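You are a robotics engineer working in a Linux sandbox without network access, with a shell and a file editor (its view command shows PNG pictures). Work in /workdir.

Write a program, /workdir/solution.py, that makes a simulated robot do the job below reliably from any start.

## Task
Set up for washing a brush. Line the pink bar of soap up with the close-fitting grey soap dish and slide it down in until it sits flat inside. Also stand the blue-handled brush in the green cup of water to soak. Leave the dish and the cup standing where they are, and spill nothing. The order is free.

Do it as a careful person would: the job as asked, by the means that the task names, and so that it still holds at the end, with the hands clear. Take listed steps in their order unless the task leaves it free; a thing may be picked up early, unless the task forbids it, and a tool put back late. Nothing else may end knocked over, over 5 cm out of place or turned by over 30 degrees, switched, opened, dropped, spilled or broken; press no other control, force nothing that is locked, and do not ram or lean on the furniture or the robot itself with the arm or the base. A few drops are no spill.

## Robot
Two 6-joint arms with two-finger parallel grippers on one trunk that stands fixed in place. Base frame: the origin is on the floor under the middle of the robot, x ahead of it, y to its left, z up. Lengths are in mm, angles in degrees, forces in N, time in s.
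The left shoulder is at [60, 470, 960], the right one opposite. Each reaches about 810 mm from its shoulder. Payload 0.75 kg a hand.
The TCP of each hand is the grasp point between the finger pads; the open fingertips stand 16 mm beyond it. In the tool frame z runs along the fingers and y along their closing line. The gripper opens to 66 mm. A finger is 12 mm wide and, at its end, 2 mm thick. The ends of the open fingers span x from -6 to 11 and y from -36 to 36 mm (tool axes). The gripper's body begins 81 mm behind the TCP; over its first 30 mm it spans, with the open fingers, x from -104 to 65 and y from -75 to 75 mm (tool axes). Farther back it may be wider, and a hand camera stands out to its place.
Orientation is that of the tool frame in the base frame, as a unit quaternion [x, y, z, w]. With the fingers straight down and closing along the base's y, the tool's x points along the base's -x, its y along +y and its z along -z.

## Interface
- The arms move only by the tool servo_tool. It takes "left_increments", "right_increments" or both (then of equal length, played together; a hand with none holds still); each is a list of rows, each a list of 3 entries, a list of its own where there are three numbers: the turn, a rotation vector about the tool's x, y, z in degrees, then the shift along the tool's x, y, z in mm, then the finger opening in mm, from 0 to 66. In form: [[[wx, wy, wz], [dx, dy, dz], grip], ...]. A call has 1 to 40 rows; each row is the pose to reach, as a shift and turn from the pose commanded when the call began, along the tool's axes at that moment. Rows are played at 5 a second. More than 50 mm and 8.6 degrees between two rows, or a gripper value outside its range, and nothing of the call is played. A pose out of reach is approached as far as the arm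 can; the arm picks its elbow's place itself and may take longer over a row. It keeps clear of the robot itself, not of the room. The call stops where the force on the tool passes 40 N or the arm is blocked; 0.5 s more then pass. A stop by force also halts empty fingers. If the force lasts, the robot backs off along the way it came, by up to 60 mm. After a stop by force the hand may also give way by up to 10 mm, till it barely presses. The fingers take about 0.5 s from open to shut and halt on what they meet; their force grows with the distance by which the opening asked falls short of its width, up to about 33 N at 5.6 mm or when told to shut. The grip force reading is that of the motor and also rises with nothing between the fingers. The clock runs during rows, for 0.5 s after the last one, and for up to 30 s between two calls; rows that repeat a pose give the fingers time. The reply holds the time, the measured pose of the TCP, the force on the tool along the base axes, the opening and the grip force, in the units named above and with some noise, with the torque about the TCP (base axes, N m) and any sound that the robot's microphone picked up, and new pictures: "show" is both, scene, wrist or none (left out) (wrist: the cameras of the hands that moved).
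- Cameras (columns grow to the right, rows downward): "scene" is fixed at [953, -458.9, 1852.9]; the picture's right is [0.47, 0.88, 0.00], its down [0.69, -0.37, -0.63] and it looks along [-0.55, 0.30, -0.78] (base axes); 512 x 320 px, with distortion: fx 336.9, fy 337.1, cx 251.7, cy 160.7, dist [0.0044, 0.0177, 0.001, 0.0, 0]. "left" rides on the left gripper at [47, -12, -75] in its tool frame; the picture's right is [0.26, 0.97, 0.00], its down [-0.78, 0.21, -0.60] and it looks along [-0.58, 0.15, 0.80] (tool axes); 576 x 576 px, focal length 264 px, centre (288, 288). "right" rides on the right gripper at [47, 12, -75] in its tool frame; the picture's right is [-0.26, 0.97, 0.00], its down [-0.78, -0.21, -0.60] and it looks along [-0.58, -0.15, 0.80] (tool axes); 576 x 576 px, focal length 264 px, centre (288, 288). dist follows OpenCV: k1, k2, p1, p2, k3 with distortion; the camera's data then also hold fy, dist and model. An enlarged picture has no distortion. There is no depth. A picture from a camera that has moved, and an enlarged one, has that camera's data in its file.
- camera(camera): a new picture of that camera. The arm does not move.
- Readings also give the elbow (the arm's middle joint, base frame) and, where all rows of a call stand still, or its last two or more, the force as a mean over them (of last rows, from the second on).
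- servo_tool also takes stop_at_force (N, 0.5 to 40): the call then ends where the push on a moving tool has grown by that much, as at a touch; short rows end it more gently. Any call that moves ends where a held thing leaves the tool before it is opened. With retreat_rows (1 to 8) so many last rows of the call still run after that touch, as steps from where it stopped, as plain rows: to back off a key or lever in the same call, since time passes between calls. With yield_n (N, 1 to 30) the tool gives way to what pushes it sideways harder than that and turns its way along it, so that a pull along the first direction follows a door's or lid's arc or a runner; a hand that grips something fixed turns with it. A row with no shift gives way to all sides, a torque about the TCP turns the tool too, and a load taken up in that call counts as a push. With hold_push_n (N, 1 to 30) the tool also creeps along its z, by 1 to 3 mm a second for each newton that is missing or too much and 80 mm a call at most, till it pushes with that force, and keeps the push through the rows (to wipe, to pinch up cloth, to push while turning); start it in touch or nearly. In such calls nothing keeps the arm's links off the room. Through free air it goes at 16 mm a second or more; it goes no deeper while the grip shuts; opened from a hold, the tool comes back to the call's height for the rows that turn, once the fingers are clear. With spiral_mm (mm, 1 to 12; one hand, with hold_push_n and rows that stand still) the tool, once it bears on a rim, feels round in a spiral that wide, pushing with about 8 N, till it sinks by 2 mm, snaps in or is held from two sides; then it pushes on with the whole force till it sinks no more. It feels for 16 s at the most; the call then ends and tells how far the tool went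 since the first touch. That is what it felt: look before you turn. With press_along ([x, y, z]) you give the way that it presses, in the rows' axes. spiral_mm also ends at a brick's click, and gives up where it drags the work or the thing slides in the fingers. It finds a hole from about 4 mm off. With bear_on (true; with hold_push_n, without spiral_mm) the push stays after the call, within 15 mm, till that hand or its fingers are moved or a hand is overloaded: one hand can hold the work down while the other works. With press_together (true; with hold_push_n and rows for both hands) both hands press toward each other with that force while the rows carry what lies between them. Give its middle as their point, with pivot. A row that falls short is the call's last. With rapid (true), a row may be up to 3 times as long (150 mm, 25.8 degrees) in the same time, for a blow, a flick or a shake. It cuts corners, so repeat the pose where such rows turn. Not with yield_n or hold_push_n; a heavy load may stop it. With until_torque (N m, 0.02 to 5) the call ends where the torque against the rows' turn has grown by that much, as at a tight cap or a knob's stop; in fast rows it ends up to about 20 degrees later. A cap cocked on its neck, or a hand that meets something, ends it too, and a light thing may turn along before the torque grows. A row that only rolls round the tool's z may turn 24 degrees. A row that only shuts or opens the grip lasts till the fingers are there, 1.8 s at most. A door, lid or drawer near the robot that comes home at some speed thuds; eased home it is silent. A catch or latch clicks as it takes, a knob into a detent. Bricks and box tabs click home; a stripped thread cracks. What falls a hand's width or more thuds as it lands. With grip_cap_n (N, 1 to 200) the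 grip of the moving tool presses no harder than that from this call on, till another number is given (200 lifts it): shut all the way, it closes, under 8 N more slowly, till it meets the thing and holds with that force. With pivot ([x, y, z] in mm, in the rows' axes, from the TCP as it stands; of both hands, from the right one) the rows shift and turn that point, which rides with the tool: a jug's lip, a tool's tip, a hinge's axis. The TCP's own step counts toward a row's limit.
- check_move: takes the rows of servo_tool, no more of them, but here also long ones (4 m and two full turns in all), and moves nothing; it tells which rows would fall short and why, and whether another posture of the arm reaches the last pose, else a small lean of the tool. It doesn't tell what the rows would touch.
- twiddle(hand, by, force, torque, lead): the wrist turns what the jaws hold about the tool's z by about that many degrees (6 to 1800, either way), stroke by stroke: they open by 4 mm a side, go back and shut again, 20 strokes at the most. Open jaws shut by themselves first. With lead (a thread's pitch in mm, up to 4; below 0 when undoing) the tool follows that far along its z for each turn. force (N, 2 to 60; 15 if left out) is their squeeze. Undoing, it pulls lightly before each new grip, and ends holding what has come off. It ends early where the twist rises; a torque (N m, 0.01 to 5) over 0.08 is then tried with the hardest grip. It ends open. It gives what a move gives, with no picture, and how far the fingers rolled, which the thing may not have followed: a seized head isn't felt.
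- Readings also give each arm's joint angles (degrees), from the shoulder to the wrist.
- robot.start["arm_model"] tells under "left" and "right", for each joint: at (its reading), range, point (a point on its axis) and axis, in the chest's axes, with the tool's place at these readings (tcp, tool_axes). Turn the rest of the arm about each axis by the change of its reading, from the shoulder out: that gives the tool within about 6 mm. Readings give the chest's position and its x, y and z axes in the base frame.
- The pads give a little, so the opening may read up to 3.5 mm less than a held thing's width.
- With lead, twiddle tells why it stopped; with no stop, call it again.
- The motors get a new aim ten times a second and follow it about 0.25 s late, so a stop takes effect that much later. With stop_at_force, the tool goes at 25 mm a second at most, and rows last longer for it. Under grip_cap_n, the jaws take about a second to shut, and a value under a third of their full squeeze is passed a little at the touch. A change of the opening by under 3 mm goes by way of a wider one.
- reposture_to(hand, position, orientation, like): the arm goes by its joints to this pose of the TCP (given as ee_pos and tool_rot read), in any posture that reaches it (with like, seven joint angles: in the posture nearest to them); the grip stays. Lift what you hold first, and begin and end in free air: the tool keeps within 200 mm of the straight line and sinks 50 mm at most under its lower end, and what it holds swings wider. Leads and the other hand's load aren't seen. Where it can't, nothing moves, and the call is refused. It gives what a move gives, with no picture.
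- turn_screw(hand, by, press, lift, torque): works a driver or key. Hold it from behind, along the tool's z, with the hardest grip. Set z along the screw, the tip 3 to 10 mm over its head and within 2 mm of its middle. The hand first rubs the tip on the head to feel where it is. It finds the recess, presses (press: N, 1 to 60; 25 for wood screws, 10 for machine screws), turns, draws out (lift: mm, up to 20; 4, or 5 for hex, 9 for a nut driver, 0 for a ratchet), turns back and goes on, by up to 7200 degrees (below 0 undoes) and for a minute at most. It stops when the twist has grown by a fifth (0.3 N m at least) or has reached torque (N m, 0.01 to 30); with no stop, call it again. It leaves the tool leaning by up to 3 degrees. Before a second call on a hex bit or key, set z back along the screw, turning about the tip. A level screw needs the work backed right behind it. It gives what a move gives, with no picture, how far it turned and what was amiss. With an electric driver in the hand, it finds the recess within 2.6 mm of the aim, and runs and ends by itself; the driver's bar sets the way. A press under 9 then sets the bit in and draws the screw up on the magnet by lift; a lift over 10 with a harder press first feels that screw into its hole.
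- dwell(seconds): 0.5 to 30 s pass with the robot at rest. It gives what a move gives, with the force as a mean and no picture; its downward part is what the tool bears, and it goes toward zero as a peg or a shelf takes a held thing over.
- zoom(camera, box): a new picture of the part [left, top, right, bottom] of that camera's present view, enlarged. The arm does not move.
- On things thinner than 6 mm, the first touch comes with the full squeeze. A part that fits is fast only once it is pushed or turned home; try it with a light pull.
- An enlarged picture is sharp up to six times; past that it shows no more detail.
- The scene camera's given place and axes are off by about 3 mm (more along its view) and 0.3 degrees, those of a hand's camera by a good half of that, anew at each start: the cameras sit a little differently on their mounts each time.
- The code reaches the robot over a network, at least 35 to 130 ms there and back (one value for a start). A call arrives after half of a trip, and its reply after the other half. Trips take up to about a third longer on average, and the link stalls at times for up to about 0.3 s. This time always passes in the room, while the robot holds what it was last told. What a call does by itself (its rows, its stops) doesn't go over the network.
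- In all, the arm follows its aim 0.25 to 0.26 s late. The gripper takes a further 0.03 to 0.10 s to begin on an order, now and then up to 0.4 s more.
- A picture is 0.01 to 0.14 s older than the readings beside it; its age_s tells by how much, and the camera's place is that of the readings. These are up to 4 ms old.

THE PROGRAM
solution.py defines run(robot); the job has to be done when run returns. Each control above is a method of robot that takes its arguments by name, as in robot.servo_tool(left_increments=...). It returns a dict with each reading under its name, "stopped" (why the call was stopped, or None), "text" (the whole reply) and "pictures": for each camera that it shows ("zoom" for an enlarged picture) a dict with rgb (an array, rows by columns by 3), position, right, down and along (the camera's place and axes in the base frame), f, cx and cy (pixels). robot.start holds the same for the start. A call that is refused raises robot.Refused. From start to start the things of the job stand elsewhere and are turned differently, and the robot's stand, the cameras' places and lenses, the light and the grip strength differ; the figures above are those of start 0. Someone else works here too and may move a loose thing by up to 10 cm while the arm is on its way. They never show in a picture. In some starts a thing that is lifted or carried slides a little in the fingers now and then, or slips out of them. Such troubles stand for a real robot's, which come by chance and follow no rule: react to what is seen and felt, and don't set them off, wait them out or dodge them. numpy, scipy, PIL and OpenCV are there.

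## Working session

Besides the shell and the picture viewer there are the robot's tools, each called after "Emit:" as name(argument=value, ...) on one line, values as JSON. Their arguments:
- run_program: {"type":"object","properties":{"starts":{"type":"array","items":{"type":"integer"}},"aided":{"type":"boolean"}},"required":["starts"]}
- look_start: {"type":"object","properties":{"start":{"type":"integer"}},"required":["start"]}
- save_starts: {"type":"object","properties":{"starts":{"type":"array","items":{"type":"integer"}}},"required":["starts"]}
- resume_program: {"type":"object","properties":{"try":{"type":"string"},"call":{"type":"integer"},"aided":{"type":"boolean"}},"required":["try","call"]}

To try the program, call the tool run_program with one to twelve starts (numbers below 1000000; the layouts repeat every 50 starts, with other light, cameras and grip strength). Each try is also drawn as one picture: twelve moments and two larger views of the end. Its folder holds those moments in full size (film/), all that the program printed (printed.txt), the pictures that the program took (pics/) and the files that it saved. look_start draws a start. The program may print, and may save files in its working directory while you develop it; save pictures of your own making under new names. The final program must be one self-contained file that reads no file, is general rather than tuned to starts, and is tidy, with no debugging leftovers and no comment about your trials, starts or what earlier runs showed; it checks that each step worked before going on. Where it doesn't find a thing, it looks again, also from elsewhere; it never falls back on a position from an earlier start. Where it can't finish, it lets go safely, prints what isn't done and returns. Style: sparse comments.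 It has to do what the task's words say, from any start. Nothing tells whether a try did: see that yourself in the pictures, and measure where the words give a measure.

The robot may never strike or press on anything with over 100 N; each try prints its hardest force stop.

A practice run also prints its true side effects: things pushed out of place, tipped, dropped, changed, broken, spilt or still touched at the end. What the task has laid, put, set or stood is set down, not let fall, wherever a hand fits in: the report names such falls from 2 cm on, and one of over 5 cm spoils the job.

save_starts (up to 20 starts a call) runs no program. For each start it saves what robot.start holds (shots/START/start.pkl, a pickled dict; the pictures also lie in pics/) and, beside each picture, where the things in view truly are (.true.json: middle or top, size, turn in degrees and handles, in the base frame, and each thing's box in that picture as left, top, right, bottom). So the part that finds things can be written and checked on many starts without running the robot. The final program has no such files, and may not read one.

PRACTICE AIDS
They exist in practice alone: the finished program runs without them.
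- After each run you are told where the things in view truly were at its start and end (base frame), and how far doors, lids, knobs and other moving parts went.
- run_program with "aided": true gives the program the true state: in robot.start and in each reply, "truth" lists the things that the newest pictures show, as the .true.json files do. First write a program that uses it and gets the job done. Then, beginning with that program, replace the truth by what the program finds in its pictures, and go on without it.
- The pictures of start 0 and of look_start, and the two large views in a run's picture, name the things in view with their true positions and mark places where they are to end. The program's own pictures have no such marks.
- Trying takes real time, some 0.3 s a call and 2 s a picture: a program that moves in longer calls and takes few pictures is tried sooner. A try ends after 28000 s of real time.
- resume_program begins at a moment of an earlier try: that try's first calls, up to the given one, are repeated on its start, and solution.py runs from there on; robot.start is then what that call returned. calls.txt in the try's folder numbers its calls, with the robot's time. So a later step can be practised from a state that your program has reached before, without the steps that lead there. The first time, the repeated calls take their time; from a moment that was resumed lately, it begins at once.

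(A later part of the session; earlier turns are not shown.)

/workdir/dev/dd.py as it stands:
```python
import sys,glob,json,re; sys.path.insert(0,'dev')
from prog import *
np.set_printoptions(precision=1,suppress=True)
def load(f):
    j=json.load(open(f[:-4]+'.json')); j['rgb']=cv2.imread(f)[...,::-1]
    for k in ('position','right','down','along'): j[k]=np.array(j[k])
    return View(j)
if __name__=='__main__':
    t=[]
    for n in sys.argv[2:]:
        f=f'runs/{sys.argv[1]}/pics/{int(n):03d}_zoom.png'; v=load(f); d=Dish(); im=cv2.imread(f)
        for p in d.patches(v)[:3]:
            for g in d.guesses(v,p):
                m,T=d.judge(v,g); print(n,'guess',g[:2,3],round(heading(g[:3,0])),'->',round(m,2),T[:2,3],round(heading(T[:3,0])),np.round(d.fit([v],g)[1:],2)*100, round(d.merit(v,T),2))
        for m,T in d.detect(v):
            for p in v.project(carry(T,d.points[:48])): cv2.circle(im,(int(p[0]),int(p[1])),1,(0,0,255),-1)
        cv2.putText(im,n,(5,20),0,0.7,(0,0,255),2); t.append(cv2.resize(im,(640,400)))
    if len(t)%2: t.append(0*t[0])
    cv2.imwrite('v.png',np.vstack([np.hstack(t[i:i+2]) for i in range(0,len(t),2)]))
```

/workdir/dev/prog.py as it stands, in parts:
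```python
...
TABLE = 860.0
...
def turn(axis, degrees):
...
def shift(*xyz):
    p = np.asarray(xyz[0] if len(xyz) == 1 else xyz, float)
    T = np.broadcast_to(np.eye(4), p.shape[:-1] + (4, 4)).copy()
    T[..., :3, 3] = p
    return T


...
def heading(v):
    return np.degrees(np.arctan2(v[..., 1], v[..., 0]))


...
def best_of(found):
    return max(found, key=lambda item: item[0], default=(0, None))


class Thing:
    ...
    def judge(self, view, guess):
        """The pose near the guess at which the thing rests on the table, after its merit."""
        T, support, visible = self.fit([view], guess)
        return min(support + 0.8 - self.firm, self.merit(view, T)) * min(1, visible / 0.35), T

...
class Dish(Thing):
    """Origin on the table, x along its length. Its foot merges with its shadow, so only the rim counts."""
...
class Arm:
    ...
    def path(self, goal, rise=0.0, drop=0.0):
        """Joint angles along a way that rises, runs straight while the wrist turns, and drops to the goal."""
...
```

View /workdir/v.png

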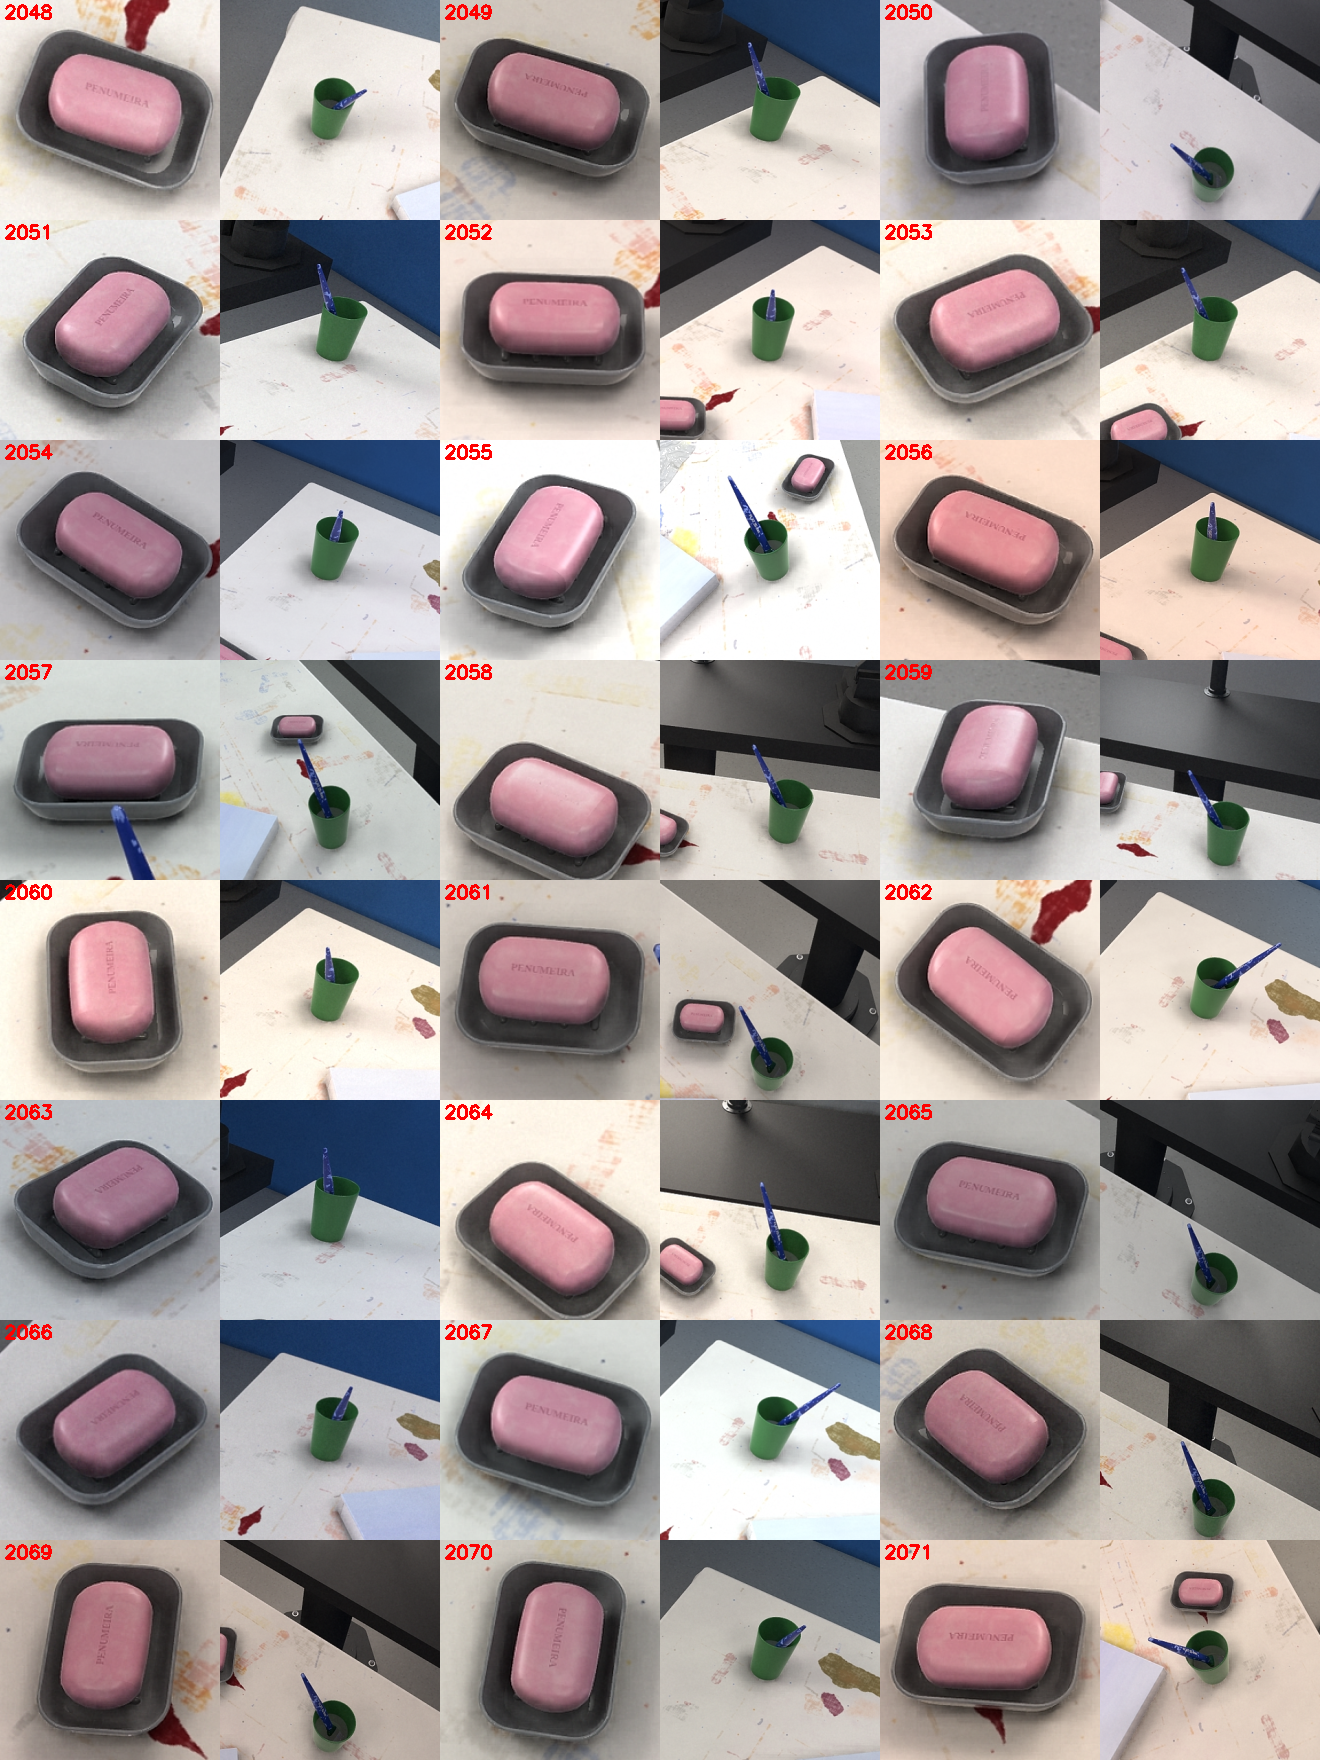

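```bash
cd /workdir && python - <<'E'
import sys; sys.path.insert(0,'dev')
from dd import *
t=[]
for n in ('124_zoom','132_zoom','135_zoom','140_zoom','139_left','141_zoom','149_zoom','154_zoom'):
    f=f'runs/062_start2052/pics/{n}.png'; v=load(f); d=Dish(); im=cv2.imread(f)
    if 'zoom' in n:
        m,T=best_of([d.judge(v,shift(x,y,TABLE)@turn('z',a)) for x,y,a in ((538,-84,41),(543,-89,46))]); print(n,round(m,2),T[:2,3],round(heading(T[:3,0]),1))
    s=min(600/im.shape[1],375/im.shape[0]); im=cv2.resize(im,None,fx=s,fy=s); c=np.zeros((375,600,3),np.uint8); c[:im.shape[0],:im.shape[1]]=im; cv2.putText(c,n,(5,20),0,0.7,(0,0,255),2); t.append(c)
cv2.imwrite('v.png',np.vstack([np.hstack(t[i:i+2]) for i in range(0,8,2)]))
E
```

```text
124_zoom 1.0 [538.6 -83.8] 41.3
132_zoom 1.0 [538.6 -83.8] 41.3
135_zoom 1.0 [538.6 -83.8] 41.3
140_zoom 1.0 [541.3 -86. ] 43.2
141_zoom 0.0 [539.7 -87.9] 43.9
149_zoom 0.0 [538. -84.] 41.0
154_zoom 0.0 [538. -84.] 41.0
```

View /workdir/v.png

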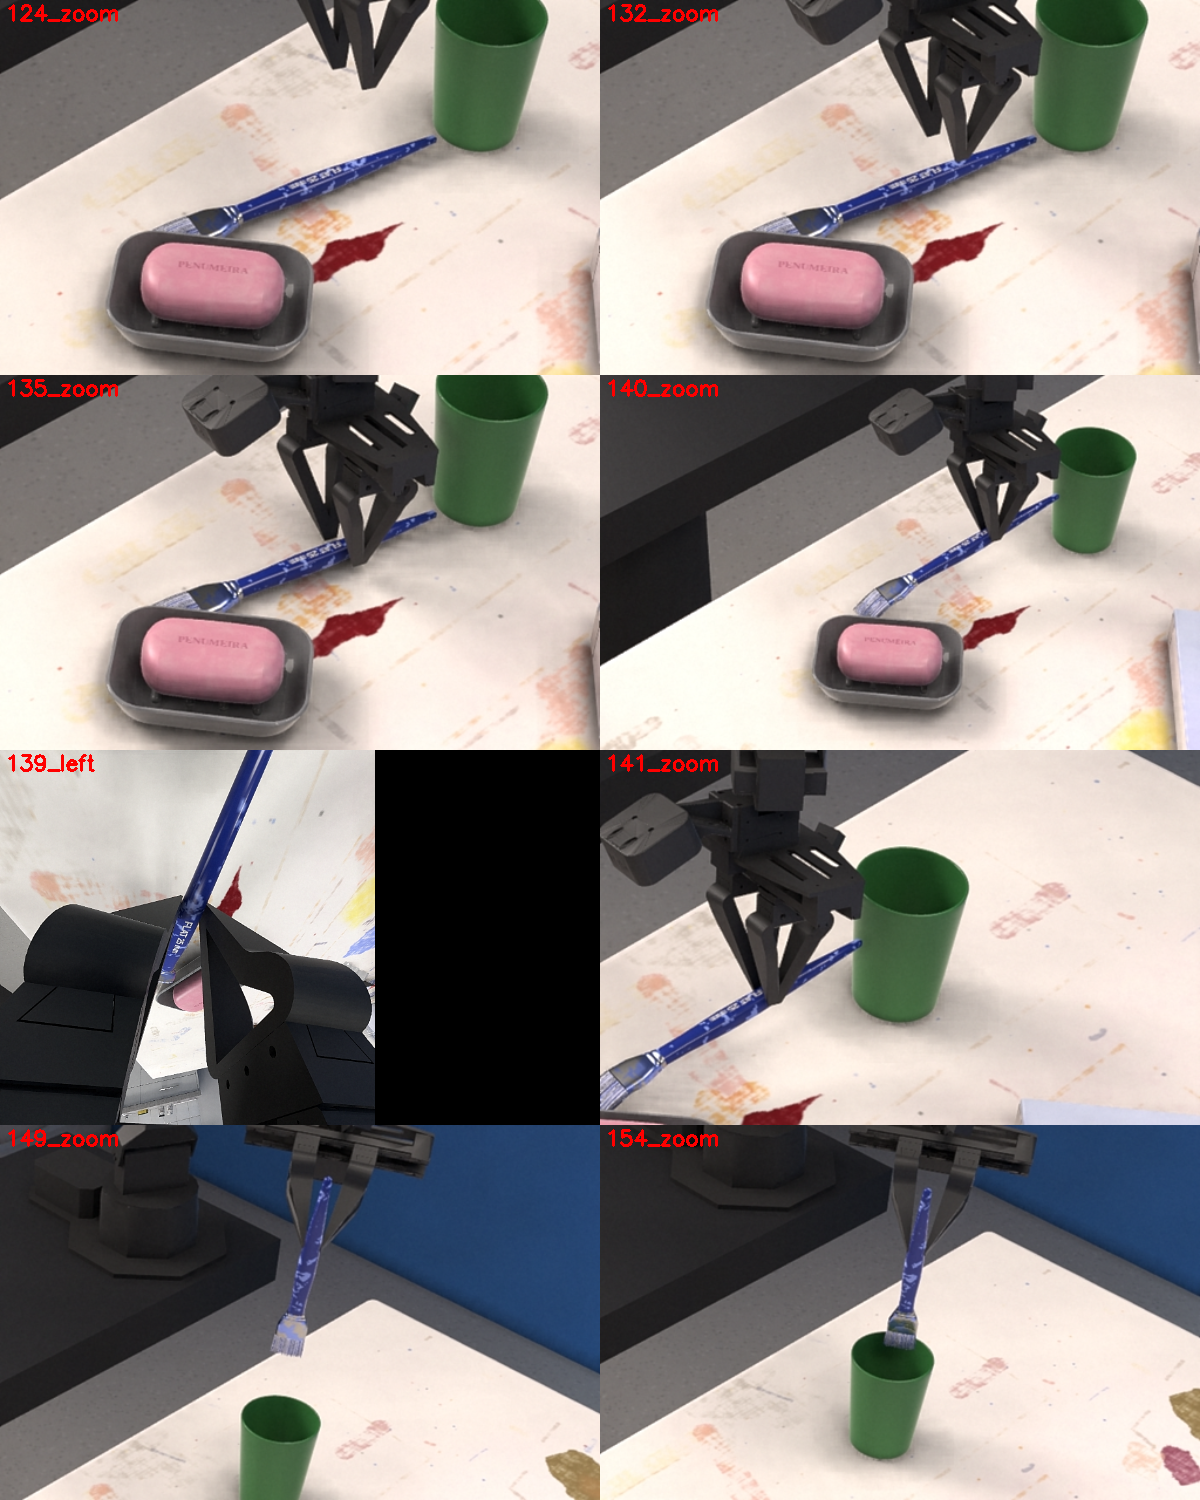

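Emit:
run_program(starts=[2072,2073,2074,2075,2076,2077,2078])

```text
start 2072: the program ran to its end; ended at 139 s after 119 calls; force stops 0; side effects: none; picture: runs/064_start2072/film.png
truly, at the start (base frame, mm): brush soap middle [544.0, -193.0, 875.0], turned -88.0 degrees; soap dish top [513.0, -77.0, 870.0], turned -14.0 degrees; blue flat brush middle [389.0, -59.0, 866.0], turned 85.0 degrees; mixing cup middle [403.0, 189.0, 910.0], turned -118.0 degrees; blue flat brush bristles middle [398.0, 45.0, 864.0], turned to 0.4 degrees (shut 0.0, open 55.0); soap dish middle [513.0, -77.0, 872.0], turned -14.0 degrees
truly, at the end (base frame, mm): brush soap middle [513.0, -76.0, 884.0], turned 163.0 degrees; soap dish top [513.0, -77.0, 870.0], turned -14.0 degrees; blue flat brush middle [386.0, 161.0, 972.0], turned 59.0 degrees; mixing cup middle [403.0, 189.0, 910.0], turned -118.0 degrees; wide flat brush middle [620.0, -498.0, 866.0], turned 83.0 degrees
truly, parts that move: blue flat brush bristles turns from 0 (shut) to 55 (open) degrees: 0.4 at the start, 0 to 0.5 on the way, 0.5 at the end; wide flat brush bristles turns from 0 (shut) to 55 (open) degrees: 0.6 at the start, 0.6 to 0.6 on the way, 0.6 at the end; mist bottle button slides from 0 (shut) to 6 (open) mm: -0 at the start, -0 to -0 on the way, -0 at the end
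Working on the soap.
Working on the brush.
Done: the soap lies in the dish and the brush stands in the cup.

start 2073: the program ran to its end; ended at 188 s after 146 calls; force stops 0; side effects: none; picture: runs/064_start2073/film.png
truly, at the start (base frame, mm): brush soap middle [615.0, -394.0, 875.0], turned -46.0 degrees; soap dish top [504.0, 21.0, 870.0], turned -25.0 degrees; blue flat brush middle [484.0, 148.0, 866.0], turned 170.0 degrees; mixing cup middle [613.0, 383.0, 910.0], turned 146.0 degrees; blue flat brush bristles middle [381.0, 167.0, 864.0], turned to 0.4 degrees (shut 0.0, open 55.0); soap dish middle [504.0, 21.0, 872.0], turned -25.0 degrees
truly, at the end (base frame, mm): brush soap middle [501.0, 20.0, 884.0], turned 153.0 degrees; soap dish top [504.0, 21.0, 870.0], turned -25.0 degrees; blue flat brush middle [628.0, 354.0, 972.0], turned 117.0 degrees; mixing cup middle [613.0, 383.0, 910.0], turned 146.0 degrees
truly, parts that move: blue flat brush bristles turns from 0 (shut) to 55 (open) degrees: 0.4 at the start, 0 to 0.4 on the way, 0.4 at the end; wide flat brush bristles turns from 0 (shut) to 55 (open) degrees: 0.6 at the start, 0.6 to 0.6 on the way, 0.6 at the end; mist bottle button slides from 0 (shut) to 6 (open) mm: -0 at the start, -0 to -0 on the way, -0 at the end
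Working on the soap.
Working on the soap.
Working on the brush.
Done: the soap lies in the dish and the brush stands in the cup.

start 2074: the program ran to its end; ended at 393 s after 366 calls; force stops 0; side effects: soap on the floor; soap was dropped, not set down; picture: runs/064_start2074/film.png
truly, at the start (base frame, mm): brush soap middle [451.0, -408.0, 875.0], turned 172.0 degrees; soap dish top [526.0, -49.0, 870.0], turned 52.0 degrees; blue flat brush middle [402.0, 159.0, 866.0], turned -84.0 degrees; mixing cup middle [559.0, 288.0, 910.0], turned -124.0 degrees; blue flat brush bristles middle [413.0, 55.0, 864.0], turned to 0.4 degrees (shut 0.0, open 55.0); soap dish middle [526.0, -49.0, 872.0], turned 52.0 degrees
truly, at the end (base frame, mm): brush soap middle [314.0, -516.0, 15.0], turned 83.0 degrees; soap dish top [526.0, -49.0, 870.0], turned 52.0 degrees; blue flat brush middle [570.0, 257.0, 972.0], turned 109.0 degrees; mixing cup middle [559.0, 288.0, 910.0], turned -124.0 degrees
truly, parts that move: blue flat brush bristles turns from 0 (shut) to 55 (open) degrees: 0.4 at the start, 0 to 0.4 on the way, 0.3 at the end; wide flat brush bristles turns from 0 (shut) to 55 (open) degrees: 0.6 at the start, 0.6 to 0.6 on the way, 0.6 at the end
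Working on the soap.
Coming in afresh with the soap: the dish is not where it was.
Coming in afresh with the soap: the dish is not where it was.
Setback: the dish is not where it was.
Working on the soap.
Setback: it slipped out.
Working on the soap.
Coming in afresh with the soap: the dish is not where it was.
Coming in afresh with the soap: the dish is not where it was.
Setback: the dish is not where it was.
Working on the soap.
Setback: it slipped out.
Working on the soap.
Setback: it or the dish is not to be seen.
Working on the brush.
Setback: it slipped out.
Working on the brush.
Working on the soap.
Setback: it or the dish is not to be seen.
Not done: the soap is not in the dish.

start 2075: the program ran to its end; ended at 118 s after 98 calls; force stops 0; side effects: none; picture: runs/064_start2075/film.png
truly, at the start (base frame, mm): brush soap middle [304.0, -307.0, 875.0], turned -143.0 degrees; soap dish top [355.0, -84.0, 870.0], turned 145.0 degrees; blue flat brush middle [265.0, 227.0, 866.0], turned -128.0 degrees; mixing cup middle [398.0, 169.0, 910.0], turned 160.0 degrees; blue flat brush bristles middle [200.0, 144.0, 864.0], turned to 0.4 degrees (shut 0.0, open 55.0); soap dish middle [355.0, -84.0, 872.0], turned 145.0 degrees
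truly, at the end (base frame, mm): brush soap middle [357.0, -85.0, 884.0], turned -37.0 degrees; soap dish top [355.0, -84.0, 870.0], turned 145.0 degrees; blue flat brush middle [382.0, 140.0, 973.0], turned 65.0 degrees; mixing cup middle [398.0, 169.0, 910.0], turned 160.0 degrees; wide flat brush middle [520.0, -548.0, 866.0], turned 83.0 degrees; wide flat brush bristles middle [533.0, -434.0, 866.0], turned to 0.6 degrees (shut 0.0, open 55.0); cobalt blue paint tube middle [610.0, -559.0, 871.0], turned -72.0 degrees
truly, parts that move: blue flat brush bristles turns from 0 (shut) to 55 (open) degrees: 0.4 at the start, 0 to 0.4 on the way, 0.4 at the end; wide flat brush bristles turns from 0 (shut) to 55 (open) degrees: 0.6 at the start, 0.6 to 0.6 on the way, 0.6 at the end
Working on the soap.
Working on the brush.
Done: the soap lies in the dish and the brush stands in the cup.

start 2076: the program ran to its end; ended at 128 s after 106 calls; force stops 0; side effects: none; picture: runs/064_start2076/film.png
truly, at the start (base frame, mm): brush soap middle [519.0, -287.0, 875.0], turned -142.0 degrees; soap dish top [445.0, -74.0, 870.0], turned -157.0 degrees; blue flat brush middle [428.0, 204.0, 866.0], turned -77.0 degrees; mixing cup middle [596.0, 307.0, 910.0], turned -176.0 degrees; soap dish middle [445.0, -74.0, 872.0], turned -157.0 degrees; blue flat brush bristles middle [451.0, 102.0, 864.0], turned to 0.4 degrees (shut 0.0, open 55.0)
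truly, at the end (base frame, mm): brush soap middle [445.0, -73.0, 884.0], turned 21.0 degrees; soap dish top [445.0, -74.0, 870.0], turned -157.0 degrees; blue flat brush middle [616.0, 281.0, 973.0], turned 126.0 degrees; mixing cup middle [596.0, 307.0, 910.0], turned -176.0 degrees
truly, parts that move: blue flat brush bristles turns from 0 (shut) to 55 (open) degrees: 0.4 at the start, 0 to 0.4 on the way, 0.3 at the end; wide flat brush bristles turns from 0 (shut) to 55 (open) degrees: 0.6 at the start, 0.6 to 0.6 on the way, 0.6 at the end; mist bottle button slides from 0 (shut) to 6 (open) mm: -0 at the start, -0 to -0 on the way, -0 at the end
Working on the soap.
Working on the brush.
Done: the soap lies in the dish and the brush stands in the cup.

start 2077: the program ran to its end; ended at 156 s after 130 calls; force stops 0; side effects: none; picture: runs/064_start2077/film.png
truly, at the start (base frame, mm): brush soap middle [564.0, -316.0, 875.0], turned -112.0 degrees; soap dish top [514.0, 34.0, 870.0], turned -102.0 degrees; blue flat brush middle [397.0, -41.0, 866.0], turned 73.0 degrees; mixing cup middle [512.0, 319.0, 910.0], turned 81.0 degrees; blue flat brush bristles middle [428.0, 60.0, 864.0], turned to 0.4 degrees (shut 0.0, open 55.0); soap dish middle [514.0, 34.0, 872.0], turned -102.0 degrees
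truly, at the end (base frame, mm): brush soap middle [516.0, 34.0, 884.0], turned -102.0 degrees; soap dish top [514.0, 34.0, 870.0], turned -102.0 degrees; blue flat brush middle [510.0, 286.0, 973.0], turned 89.0 degrees; mixing cup middle [512.0, 319.0, 910.0], turned 81.0 degrees
truly, parts that move: blue flat brush bristles turns from 0 (shut) to 55 (open) degrees: 0.4 at the start, 0 to 0.4 on the way, 0.4 at the end; wide flat brush bristles turns from 0 (shut) to 55 (open) degrees: 0.6 at the start, 0.6 to 0.6 on the way, 0.6 at the end; mist bottle button slides from 0 (shut) to 6 (open) mm: -0 at the start, -0 to -0 on the way, -0 at the end
Working on the soap.
Working on the brush.
Setback: the brush is not where it was.
Working on the brush.
Done: the soap lies in the dish and the brush stands in the cup.

start 2078: the program ran to its end; ended at 131 s after 118 calls; force stops 0; side effects: none; picture: runs/064_start2078/film.png
truly, at the start (base frame, mm): brush soap middle [416.0, -265.0, 875.0], turned 120.0 degrees; soap dish top [529.0, -205.0, 870.0], turned -93.0 degrees; blue flat brush middle [436.0, -6.0, 866.0], turned 85.0 degrees; mixing cup middle [508.0, 190.0, 910.0], turned 65.0 degrees; blue flat brush bristles middle [445.0, 99.0, 864.0], turned to 0.4 degrees (shut 0.0, open 55.0); soap dish middle [529.0, -205.0, 872.0], turned -93.0 degrees
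truly, at the end (base frame, mm): brush soap middle [530.0, -203.0, 884.0], turned -92.0 degrees; soap dish top [529.0, -205.0, 870.0], turned -93.0 degrees; blue flat brush middle [496.0, 159.0, 972.0], turned 71.0 degrees; mixing cup middle [508.0, 190.0, 910.0], turned 65.0 degrees
truly, parts that move: blue flat brush bristles turns from 0 (shut) to 55 (open) degrees: 0.4 at the start, 0 to 0.5 on the way, 0.5 at the end; wide flat brush bristles turns from 0 (shut) to 55 (open) degrees: 0.6 at the start, 0.6 to 0.6 on the way, 0.6 at the end
Working on the soap.
Setback: the soap is not where it was.
Working on the soap.
Working on the brush.
Done: the soap lies in the dish and the brush stands in the cup.
```

Emit:
run_program(starts=[2079,2080,2081,2082,2083,2084,2085])

```text
start 2079: the program ran to its end; ended at 290 s after 213 calls; force stops 0; side effects: none; picture: runs/065_start2079/film.png
truly, at the start (base frame, mm): brush soap middle [416.0, -266.0, 875.0], turned 72.0 degrees; soap dish top [543.0, 95.0, 870.0], turned -50.0 degrees; blue flat brush middle [413.0, 4.0, 866.0], turned 70.0 degrees; mixing cup middle [501.0, 389.0, 910.0], turned -4.0 degrees; blue flat brush bristles middle [447.0, 103.0, 864.0], turned to 0.4 degrees (shut 0.0, open 55.0); soap dish middle [543.0, 95.0, 872.0], turned -50.0 degrees
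truly, at the end (base frame, mm): brush soap middle [543.0, 94.0, 884.0], turned -52.0 degrees; soap dish top [543.0, 95.0, 870.0], turned -50.0 degrees; blue flat brush middle [526.0, 368.0, 972.0], turned 140.0 degrees; mixing cup middle [501.0, 389.0, 910.0], turned -4.0 degrees
truly, parts that move: blue flat brush bristles turns from 0 (shut) to 55 (open) degrees: 0.4 at the start, 0 to 0.4 on the way, 0.3 at the end; wide flat brush bristles turns from 0 (shut) to 55 (open) degrees: 0.6 at the start, 0.6 to 0.6 on the way, 0.6 at the end
Working on the soap.
Setback: it slipped out.
Working on the soap.
Setback: it slipped out.
Working on the soap.
Working on the soap.
Working on the brush.
Done: the soap lies in the dish and the brush stands in the cup.

start 2080: the program ran to its end; ended at 125 s after 104 calls; force stops 0; side effects: none; picture: runs/065_start2080/film.png
truly, at the start (base frame, mm): brush soap middle [534.0, -445.0, 875.0], turned -164.0 degrees; soap dish top [496.0, -157.0, 870.0], turned -146.0 degrees; blue flat brush middle [504.0, 37.0, 866.0], turned -106.0 degrees; mixing cup middle [552.0, 312.0, 910.0], turned 108.0 degrees; soap dish middle [496.0, -157.0, 872.0], turned -146.0 degrees; blue flat brush bristles middle [475.0, -64.0, 864.0], turned to 0.4 degrees (shut 0.0, open 55.0)
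truly, at the end (base frame, mm): brush soap middle [497.0, -158.0, 884.0], turned -147.0 degrees; soap dish top [496.0, -157.0, 870.0], turned -146.0 degrees; blue flat brush middle [577.0, 290.0, 972.0], turned 139.0 degrees; mixing cup middle [552.0, 312.0, 910.0], turned 108.0 degrees
truly, parts that move: blue flat brush bristles turns from 0 (shut) to 55 (open) degrees: 0.4 at the start, 0 to 0.4 on the way, 0.4 at the end; wide flat brush bristles turns from 0 (shut) to 55 (open) degrees: 0.6 at the start, 0.6 to 0.6 on the way, 0.6 at the end; mist bottle button slides from 0 (shut) to 6 (open) mm: -0 at the start, -0 to -0 on the way, -0 at the end
Working on the soap.
Working on the brush.
Done: the soap lies in the dish and the brush stands in the cup.

start 2081: the program ran to its end; ended at 112 s after 102 calls; force stops 0; side effects: none; picture: runs/065_start2081/film.png
truly, at the start (base frame, mm): brush soap middle [525.0, -219.0, 875.0], turned -70.0 degrees; soap dish top [400.0, -69.0, 870.0], turned -44.0 degrees; blue flat brush middle [439.0, 68.0, 866.0], turned 158.0 degrees; mixing cup middle [489.0, 201.0, 910.0], turned 69.0 degrees; blue flat brush bristles middle [341.0, 107.0, 864.0], turned to 0.4 degrees (shut 0.0, open 55.0); soap dish middle [400.0, -69.0, 872.0], turned -44.0 degrees
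truly, at the end (base frame, mm): brush soap middle [402.0, -69.0, 884.0], turned -43.0 degrees; soap dish top [400.0, -69.0, 870.0], turned -44.0 degrees; blue flat brush middle [478.0, 170.0, 972.0], turned 72.0 degrees; mixing cup middle [489.0, 201.0, 910.0], turned 69.0 degrees; wide flat brush middle [620.0, -498.0, 866.0], turned 83.0 degrees
truly, parts that move: blue flat brush bristles turns from 0 (shut) to 55 (open) degrees: 0.4 at the start, -0 to 0.4 on the way, 0.3 at the end; wide flat brush bristles turns from 0 (shut) to 55 (open) degrees: 0.6 at the start, 0.6 to 0.6 on the way, 0.6 at the end; mist bottle button slides from 0 (shut) to 6 (open) mm: -0 at the start, -0 to -0 on the way, -0 at the end
Working on the soap.
Working on the brush.
Done: the soap lies in the dish and the brush stands in the cup.

start 2082: the program ran to its end; ended at 116 s after 98 calls; force stops 0; side effects: none; picture: runs/065_start2082/film.png
truly, at the start (base frame, mm): brush soap middle [558.0, -432.0, 875.0], turned 105.0 degrees; soap dish top [445.0, -37.0, 870.0], turned -12.0 degrees; blue flat brush middle [408.0, 286.0, 866.0], turned -87.0 degrees; mixing cup middle [565.0, 310.0, 910.0], turned -11.0 degrees; soap dish middle [445.0, -37.0, 872.0], turned -12.0 degrees; blue flat brush bristles middle [415.0, 181.0, 864.0], turned to 0.4 degrees (shut 0.0, open 55.0)
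truly, at the end (base frame, mm): brush soap middle [443.0, -38.0, 884.0], turned 166.0 degrees; soap dish top [445.0, -37.0, 870.0], turned -12.0 degrees; blue flat brush middle [574.0, 279.0, 973.0], turned 109.0 degrees; mixing cup middle [565.0, 310.0, 910.0], turned -11.0 degrees
truly, parts that move: blue flat brush bristles turns from 0 (shut) to 55 (open) degrees: 0.4 at the start, 0.1 to 0.4 on the way, 0.4 at the end; wide flat brush bristles turns from 0 (shut) to 55 (open) degrees: 0.6 at the start, 0.6 to 0.6 on the way, 0.6 at the end; mist bottle button slides from 0 (shut) to 6 (open) mm: -0 at the start, -0 to -0 on the way, -0 at the end
Working on the soap.
Working on the brush.
Done: the soap lies in the dish and the brush stands in the cup.

start 2083: the program ran to its end; ended at 149 s after 119 calls; force stops 0; side effects: none; picture: runs/065_start2083/film.png
truly, at the start (base frame, mm): brush soap middle [586.0, -222.0, 875.0], turned 72.0 degrees; soap dish top [556.0, -34.0, 870.0], turned 97.0 degrees; blue flat brush middle [438.0, 176.0, 866.0], turned -90.0 degrees; mixing cup middle [615.0, 182.0, 910.0], turned -112.0 degrees; blue flat brush bristles middle [438.0, 71.0, 864.0], turned to 0.4 degrees (shut 0.0, open 55.0); soap dish middle [556.0, -34.0, 872.0], turned 97.0 degrees
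truly, at the end (base frame, mm): brush soap middle [555.0, -35.0, 884.0], turned 98.0 degrees; soap dish top [555.0, -35.0, 870.0], turned 96.0 degrees; blue flat brush middle [633.0, 154.0, 972.0], turned 124.0 degrees; mixing cup middle [615.0, 182.0, 910.0], turned -112.0 degrees
truly, parts that move: blue flat brush bristles turns from 0 (shut) to 55 (open) degrees: 0.4 at the start, 0 to 0.5 on the way, 0.5 at the end; wide flat brush bristles turns from 0 (shut) to 55 (open) degrees: 0.6 at the start, 0.6 to 0.6 on the way, 0.6 at the end; mist bottle button slides from 0 (shut) to 6 (open) mm: -0 at the start, -0 to -0 on the way, -0 at the end
Working on the soap.
Setback: the soap is not where it was.
Working on the soap.
Working on the brush.
Done: the soap lies in the dish and the brush stands in the cup.

start 2084: the program ran to its end; ended at 172 s after 142 calls; force stops 1, the hardest at 40 N; side effects: none; picture: runs/065_start2084/film.png
truly, at the start (base frame, mm): brush soap middle [417.0, -278.0, 875.0], turned -117.0 degrees; soap dish top [424.0, -102.0, 870.0], turned -128.0 degrees; blue flat brush middle [410.0, 211.0, 866.0], turned -84.0 degrees; mixing cup middle [561.0, 152.0, 910.0], turned -103.0 degrees; soap dish middle [424.0, -102.0, 872.0], turned -128.0 degrees; blue flat brush bristles middle [422.0, 107.0, 864.0], turned to 0.4 degrees (shut 0.0, open 55.0)
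truly, at the end (base frame, mm): brush soap middle [427.0, -103.0, 884.0], turned -129.0 degrees; soap dish top [424.0, -102.0, 870.0], turned -128.0 degrees; blue flat brush middle [578.0, 124.0, 973.0], turned 119.0 degrees; mixing cup middle [561.0, 152.0, 910.0], turned -103.0 degrees
truly, parts that move: blue flat brush bristles turns from 0 (shut) to 55 (open) degrees: 0.4 at the start, 0 to 0.4 on the way, 0.3 at the end; wide flat brush bristles turns from 0 (shut) to 55 (open) degrees: 0.6 at the start, 0.6 to 0.6 on the way, 0.6 at the end
Working on the soap.
Setback: the soap is not where it was.
Working on the soap.
Working on the brush.
Setback: the arm stopped (stopped in row 1 (left hand): the force on the tool passed its limit at 40 N (the readings are from after the stop); the commanded pose is now the measured one).
Working on the brush.
Done: the soap lies in the dish and the brush stands in the cup.

start 2085: the program ran to its end; ended at 345 s after 262 calls; force stops 0; side effects: none; picture: runs/065_start2085/film.png
truly, at the start (base frame, mm): brush soap middle [579.0, -139.0, 875.0], turned -10.0 degrees; soap dish top [515.0, -14.0, 870.0], turned -33.0 degrees; blue flat brush middle [437.0, 204.0, 866.0], turned 121.0 degrees; mixing cup middle [541.0, 430.0, 910.0], turned 153.0 degrees; blue flat brush bristles middle [382.0, 293.0, 864.0], turned to 0.4 degrees (shut 0.0, open 55.0); soap dish middle [515.0, -14.0, 872.0], turned -33.0 degrees
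truly, at the end (base frame, mm): brush soap middle [516.0, -14.0, 884.0], turned -34.0 degrees; soap dish top [515.0, -14.0, 870.0], turned -33.0 degrees; blue flat brush middle [550.0, 398.0, 972.0], turned 107.0 degrees; mixing cup middle [541.0, 430.0, 910.0], turned 153.0 degrees
truly, parts that move: blue flat brush bristles turns from 0 (shut) to 55 (open) degrees: 0.4 at the start, 0 to 0.4 on the way, 0.3 at the end; wide flat brush bristles turns from 0 (shut) to 55 (open) degrees: 0.6 at the start, 0.6 to 0.6 on the way, 0.6 at the end; mist bottle button slides from 0 (shut) to 6 (open) mm: -0 at the start, -0 to -0 on the way, -0 at the end
Working on the soap.
Setback: it slipped out.
Working on the soap.
Setback: it slipped out.
Working on the soap.
Setback: it slipped out.
Working on the soap.
Working on the soap.
Setback: it slipped out.
Working on the soap.
Working on the brush.
Done: the soap lies in the dish and the brush stands in the cup.
```

```bash
cd /workdir && ls runs/064_start2074/pics | grep png | tr '\n' ' ' | sed 's/.png//g'; echo; cat runs/064_start2074/calls.txt | sed -n 1,260p | awk '{printf "%s %s %s; ", $1, $2, substr($4,1,4)}'
```

```text
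000_left 000_right 000_scene 003_zoom 004_zoom 005_zoom 006_zoom 007_zoom 008_zoom 009_zoom 010_zoom 011_zoom 012_zoom 014_left 015_right 016_zoom 017_zoom 018_zoom 019_zoom 020_zoom 021_zoom 024_right 025_zoom 028_right 029_zoom 033_right 034_zoom 038_right 039_zoom 040_zoom 043_right 044_zoom 045_zoom 046_right 047_zoom 048_zoom 050_right 051_zoom 052_zoom 053_right 054_zoom 055_zoom 058_right 059_zoom 063_right 064_zoom 069_right 070_zoom 077_right 082_zoom 083_zoom 084_zoom 085_zoom 086_zoom 087_zoom 090_right 091_zoom 093_right 094_zoom 097_right 098_zoom 100_right 101_zoom 105_right 106_zoom 107_zoom 115_zoom 116_zoom 117_zoom 118_zoom 119_zoom 120_zoom 121_zoom 124_right 125_zoom 127_right 128_zoom 132_right 133_zoom 135_right 136_zoom 140_right 141_zoom 142_zoom 144_right 145_zoom 146_zoom 147_right 148_zoom 150_zoom 152_right 153_zoom 154_zoom 155_right 156_zoom 157_zoom 159_right 160_zoom 163_right 164_zoom 166_right 167_zoom 172_right 176_zoom 177_zoom 178_zoom 179_zoom 180_zoom 182_zoom 184_right 185_zoom 187_right 188_zoom 192_right 193_zoom 195_right 196_zoom 200_right 201_zoom 202_zoom 209_zoom 210_zoom 211_zoom 212_zoom 213_zoom 214_zoom 215_zoom 216_zoom 217_zoom 218_zoom 219_zoom 220_zoom 221_zoom 222_zoom 223_zoom 225_left 228_left 231_right 233_right 236_zoom 237_zoom 238_zoom 239_zoom 240_zoom 241_zoom 242_zoom 243_zoom 244_zoom 245_zoom 246_zoom 247_zoom 248_zoom 249_zoom 250_zoom 251_zoom 253_left 255_left 259_right 261_right 263_zoom 264_zoom 268_left 269_zoom 273_left 276_left 284_zoom 285_zoom 286_zoom 287_zoom 288_zoom 289_zoom 290_zoom 291_zoom 292_zoom 293_zoom 294_zoom 295_zoom 296_zoom 297_zoom 299_left 301_left 305_right 307_right 309_zoom 310_zoom 313_left 314_zoom 317_left 318_zoom 321_left 323_left 326_left 327_zoom 328_zoom 333_left 334_zoom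 336_left 337_zoom 339_left 340_zoom 342_left 343_zoom 348_left 349_zoom 353_zoom 354_zoom 355_zoom 356_zoom 357_zoom 358_zoom 359_zoom 360_zoom 361_zoom 362_zoom 363_zoom 364_zoom 365_zoom 367_zoom 369_left 371_left 374_right 376_right 379_zoom 380_zoom 381_zoom 382_zoom 383_zoom 384_zoom 385_zoom 386_zoom 387_zoom 388_zoom 389_zoom 390_zoom 391_zoom 392_zoom 393_zoom 395_left 397_left 400_right 402_right 405_zoom 
1 2.0 repo; 2 3.8 repo; 3 4.0 zoom; 4 4.1 zoom; 5 4.2 zoom; 6 4.3 zoom; 7 4.5 zoom; 8 4.6 zoom; 9 4.7 zoom; 10 4.8 zoom; 11 4.9 zoom; 12 5.1 zoom; 13 6.0 came; 14 6.6 came; 15 7.3 zoom; 16 8.2 zoom; 17 8.4 zoom; 18 9.2 zoom; 19 9.4 zoom; 20 9.6 zoom; 21 13.2 serv; 22 13.3 came; 23 14.0 zoom; 24 16.3 serv; 25 17.7 serv; 26 17.8 came; 27 18.5 zoom; 28 21.0 serv; 29 22.4 serv; 30 22.5 came; 31 23.1 zoom; 32 25.0 serv; 33 27.2 serv; 34 27.3 came; 35 27.9 zoom; 36 28.1 zoom; 37 33.1 serv; 38 33.2 came; 39 33.7 zoom; 40 33.9 zoom; 41 34.0 came; 42 34.5 zoom; 43 34.7 zoom; 44 36.1 serv; 45 36.2 came; 46 36.7 zoom; 47 36.9 zoom; 48 37.0 came; 49 37.5 zoom; 50 37.6 zoom; 51 39.1 serv; 52 39.2 came; 53 39.7 zoom; 54 44.3 serv; 55 48.5 serv; 56 48.6 came; 57 49.2 zoom; 58 51.5 serv; 59 52.9 serv; 60 54.3 serv; 61 54.4 came; 62 55.0 zoom; 63 57.7 serv; 64 59.3 serv; 65 61.1 serv; 66 63.6 serv; 67 63.7 came; 68 69.3 serv; 69 70.1 repo; 70 71.9 serv; 71 72.0 zoom; 72 72.2 zoom; 73 72.4 zoom; 74 72.6 zoom; 75 72.8 zoom; 76 73.0 zoom; 77 76.9 serv; 78 77.0 came; 79 77.8 zoom; 80 79.5 serv; 81 79.7 came; 82 80.4 zoom; 83 82.9 serv; 84 83.0 came; 85 83.7 zoom; 86 86.2 serv; 87 86.3 came; 88 86.9 zoom; 89 88.8 serv; 90 91.2 serv; 91 91.3 came; 92 92.0 zoom; 93 92.1 zoom; 94 94.5 serv; 95 96.7 serv; 96 100.5 serv; 97 101.4 repo; 98 104.2 serv; 99 104.3 zoom; 100 104.5 zoom; 101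 104.7 zoom; 102 104.9 zoom; 103 105.1 zoom; 104 105.4 zoom; 105 105.5 zoom; 106 109.3 serv; 107 109.4 came; 108 110.2 zoom; 109 111.7 serv; 110 111.8 came; 111 112.5 zoom; 112 114.8 serv; 113 116.2 serv; 114 116.3 came; 115 117.0 zoom; 116 119.4 serv; 117 119.5 came; 118 120.1 zoom; 119 122.0 serv; 120 124.4 serv; 121 124.5 came; 122 125.1 zoom; 123 125.3 zoom; 124 129.7 serv; 125 129.8 came; 126 130.2 zoom; 127 130.3 zoom; 128 130.6 came; 129 131.0 zoom; 130 131.2 zoom; 131 133.0 serv; 132 133.1 came; 133 133.5 zoom; 134 133.7 zoom; 135 133.9 came; 136 134.4 zoom; 137 134.5 zoom; 138 136.3 serv; 139 136.4 came; 140 136.9 zoom; 141 141.9 serv; 142 142.0 came; 143 142.6 zoom; 144 144.6 serv; 145 144.7 came; 146 145.4 zoom; 147 147.6 serv; 148 149.3 serv; 149 152.1 serv; 150 152.3 came; 151 156.8 serv; 152 157.7 repo; 153 159.5 serv; 154 159.6 zoom; 155 159.7 zoom; 156 160.0 zoom; 157 160.1 zoom; 158 160.3 zoom; 159 160.5 zoom; 160 164.5 serv; 161 164.6 came; 162 165.3 zoom; 163 166.8 serv; 164 166.9 came; 165 167.7 zoom; 166 169.9 serv; 167 171.4 serv; 168 171.5 came; 169 172.2 zoom; 170 175.1 serv; 171 175.2 came; 172 175.8 zoom; 173 177.7 serv; 174 180.1 serv; 175 180.2 came; 176 180.8 zoom; 177 181.0 zoom; 178 185.7 serv; 179 187.5 serv; 180 191.8 serv; 181 192.7 repo; 182 195.1 serv; 183 195.2 zoom; 184 195.4 zoom; 185 195.7 zoom; 186 195.8 zoom; 187 195.9 zoom; 188 196.0 zoom; 189 196.2 zoom; 190 196.3 zoom; 191 196.4 zoom; 192 196.5 zoom; 193 196.7 zoom; 194 196.8 zoom; 195 196.9 zoom; 196 197.0 zoom; 197 198.1 zoom; 198 201.1 serv; 199 201.2 came; 200 205.4 serv; 201 205.6 came; 202 208.0 repo; 203 210.7 serv; 204 210.8 came; 205 214.9 serv; 206 215.0 came; 207 217.5 repo; 208 217.6 zoom; 209 217.7 zoom; 210 217.8 zoom; 211 218.0 zoom; 212 218.2 zoom; 213 218.4 zoom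; 214 218.5 zoom; 215 218.6 zoom; 216 218.7 zoom; 217 218.9 zoom; 218 219.0 zoom; 219 219.1 zoom; 220 219.2 zoom; 221 219.3 zoom; 222 219.4 zoom; 223 220.5 zoom; 224 223.5 serv; 225 223.6 came; 226 227.9 serv; 227 228.0 came; 228 230.6 repo; 229 233.2 serv; 230 233.3 came; 231 237.2 serv; 232 237.3 came; 233 239.8 repo; 234 239.9 zoom; 235 240.1 zoom; 236 242.8 serv; 237 247.3 serv; 238 247.4 came; 239 248.0 zoom; 240 250.5 serv; 241 252.1 serv; 242 253.5 serv; 243 253.6 came; 244 256.3 serv; 245 256.4 came; 246 258.7 serv; 247 261.4 serv; 248 263.2 serv; 249 267.9 serv; 250 268.8 repo; 251 270.8 serv; 252 270.9 zoom; 253 271.1 zoom; 254 271.3 zoom; 255 271.4 zoom; 256 271.5 zoom; 257 271.6 zoom; 258 271.7 zoom; 259 271.9 zoom; 260 272.0 zoom; 
```

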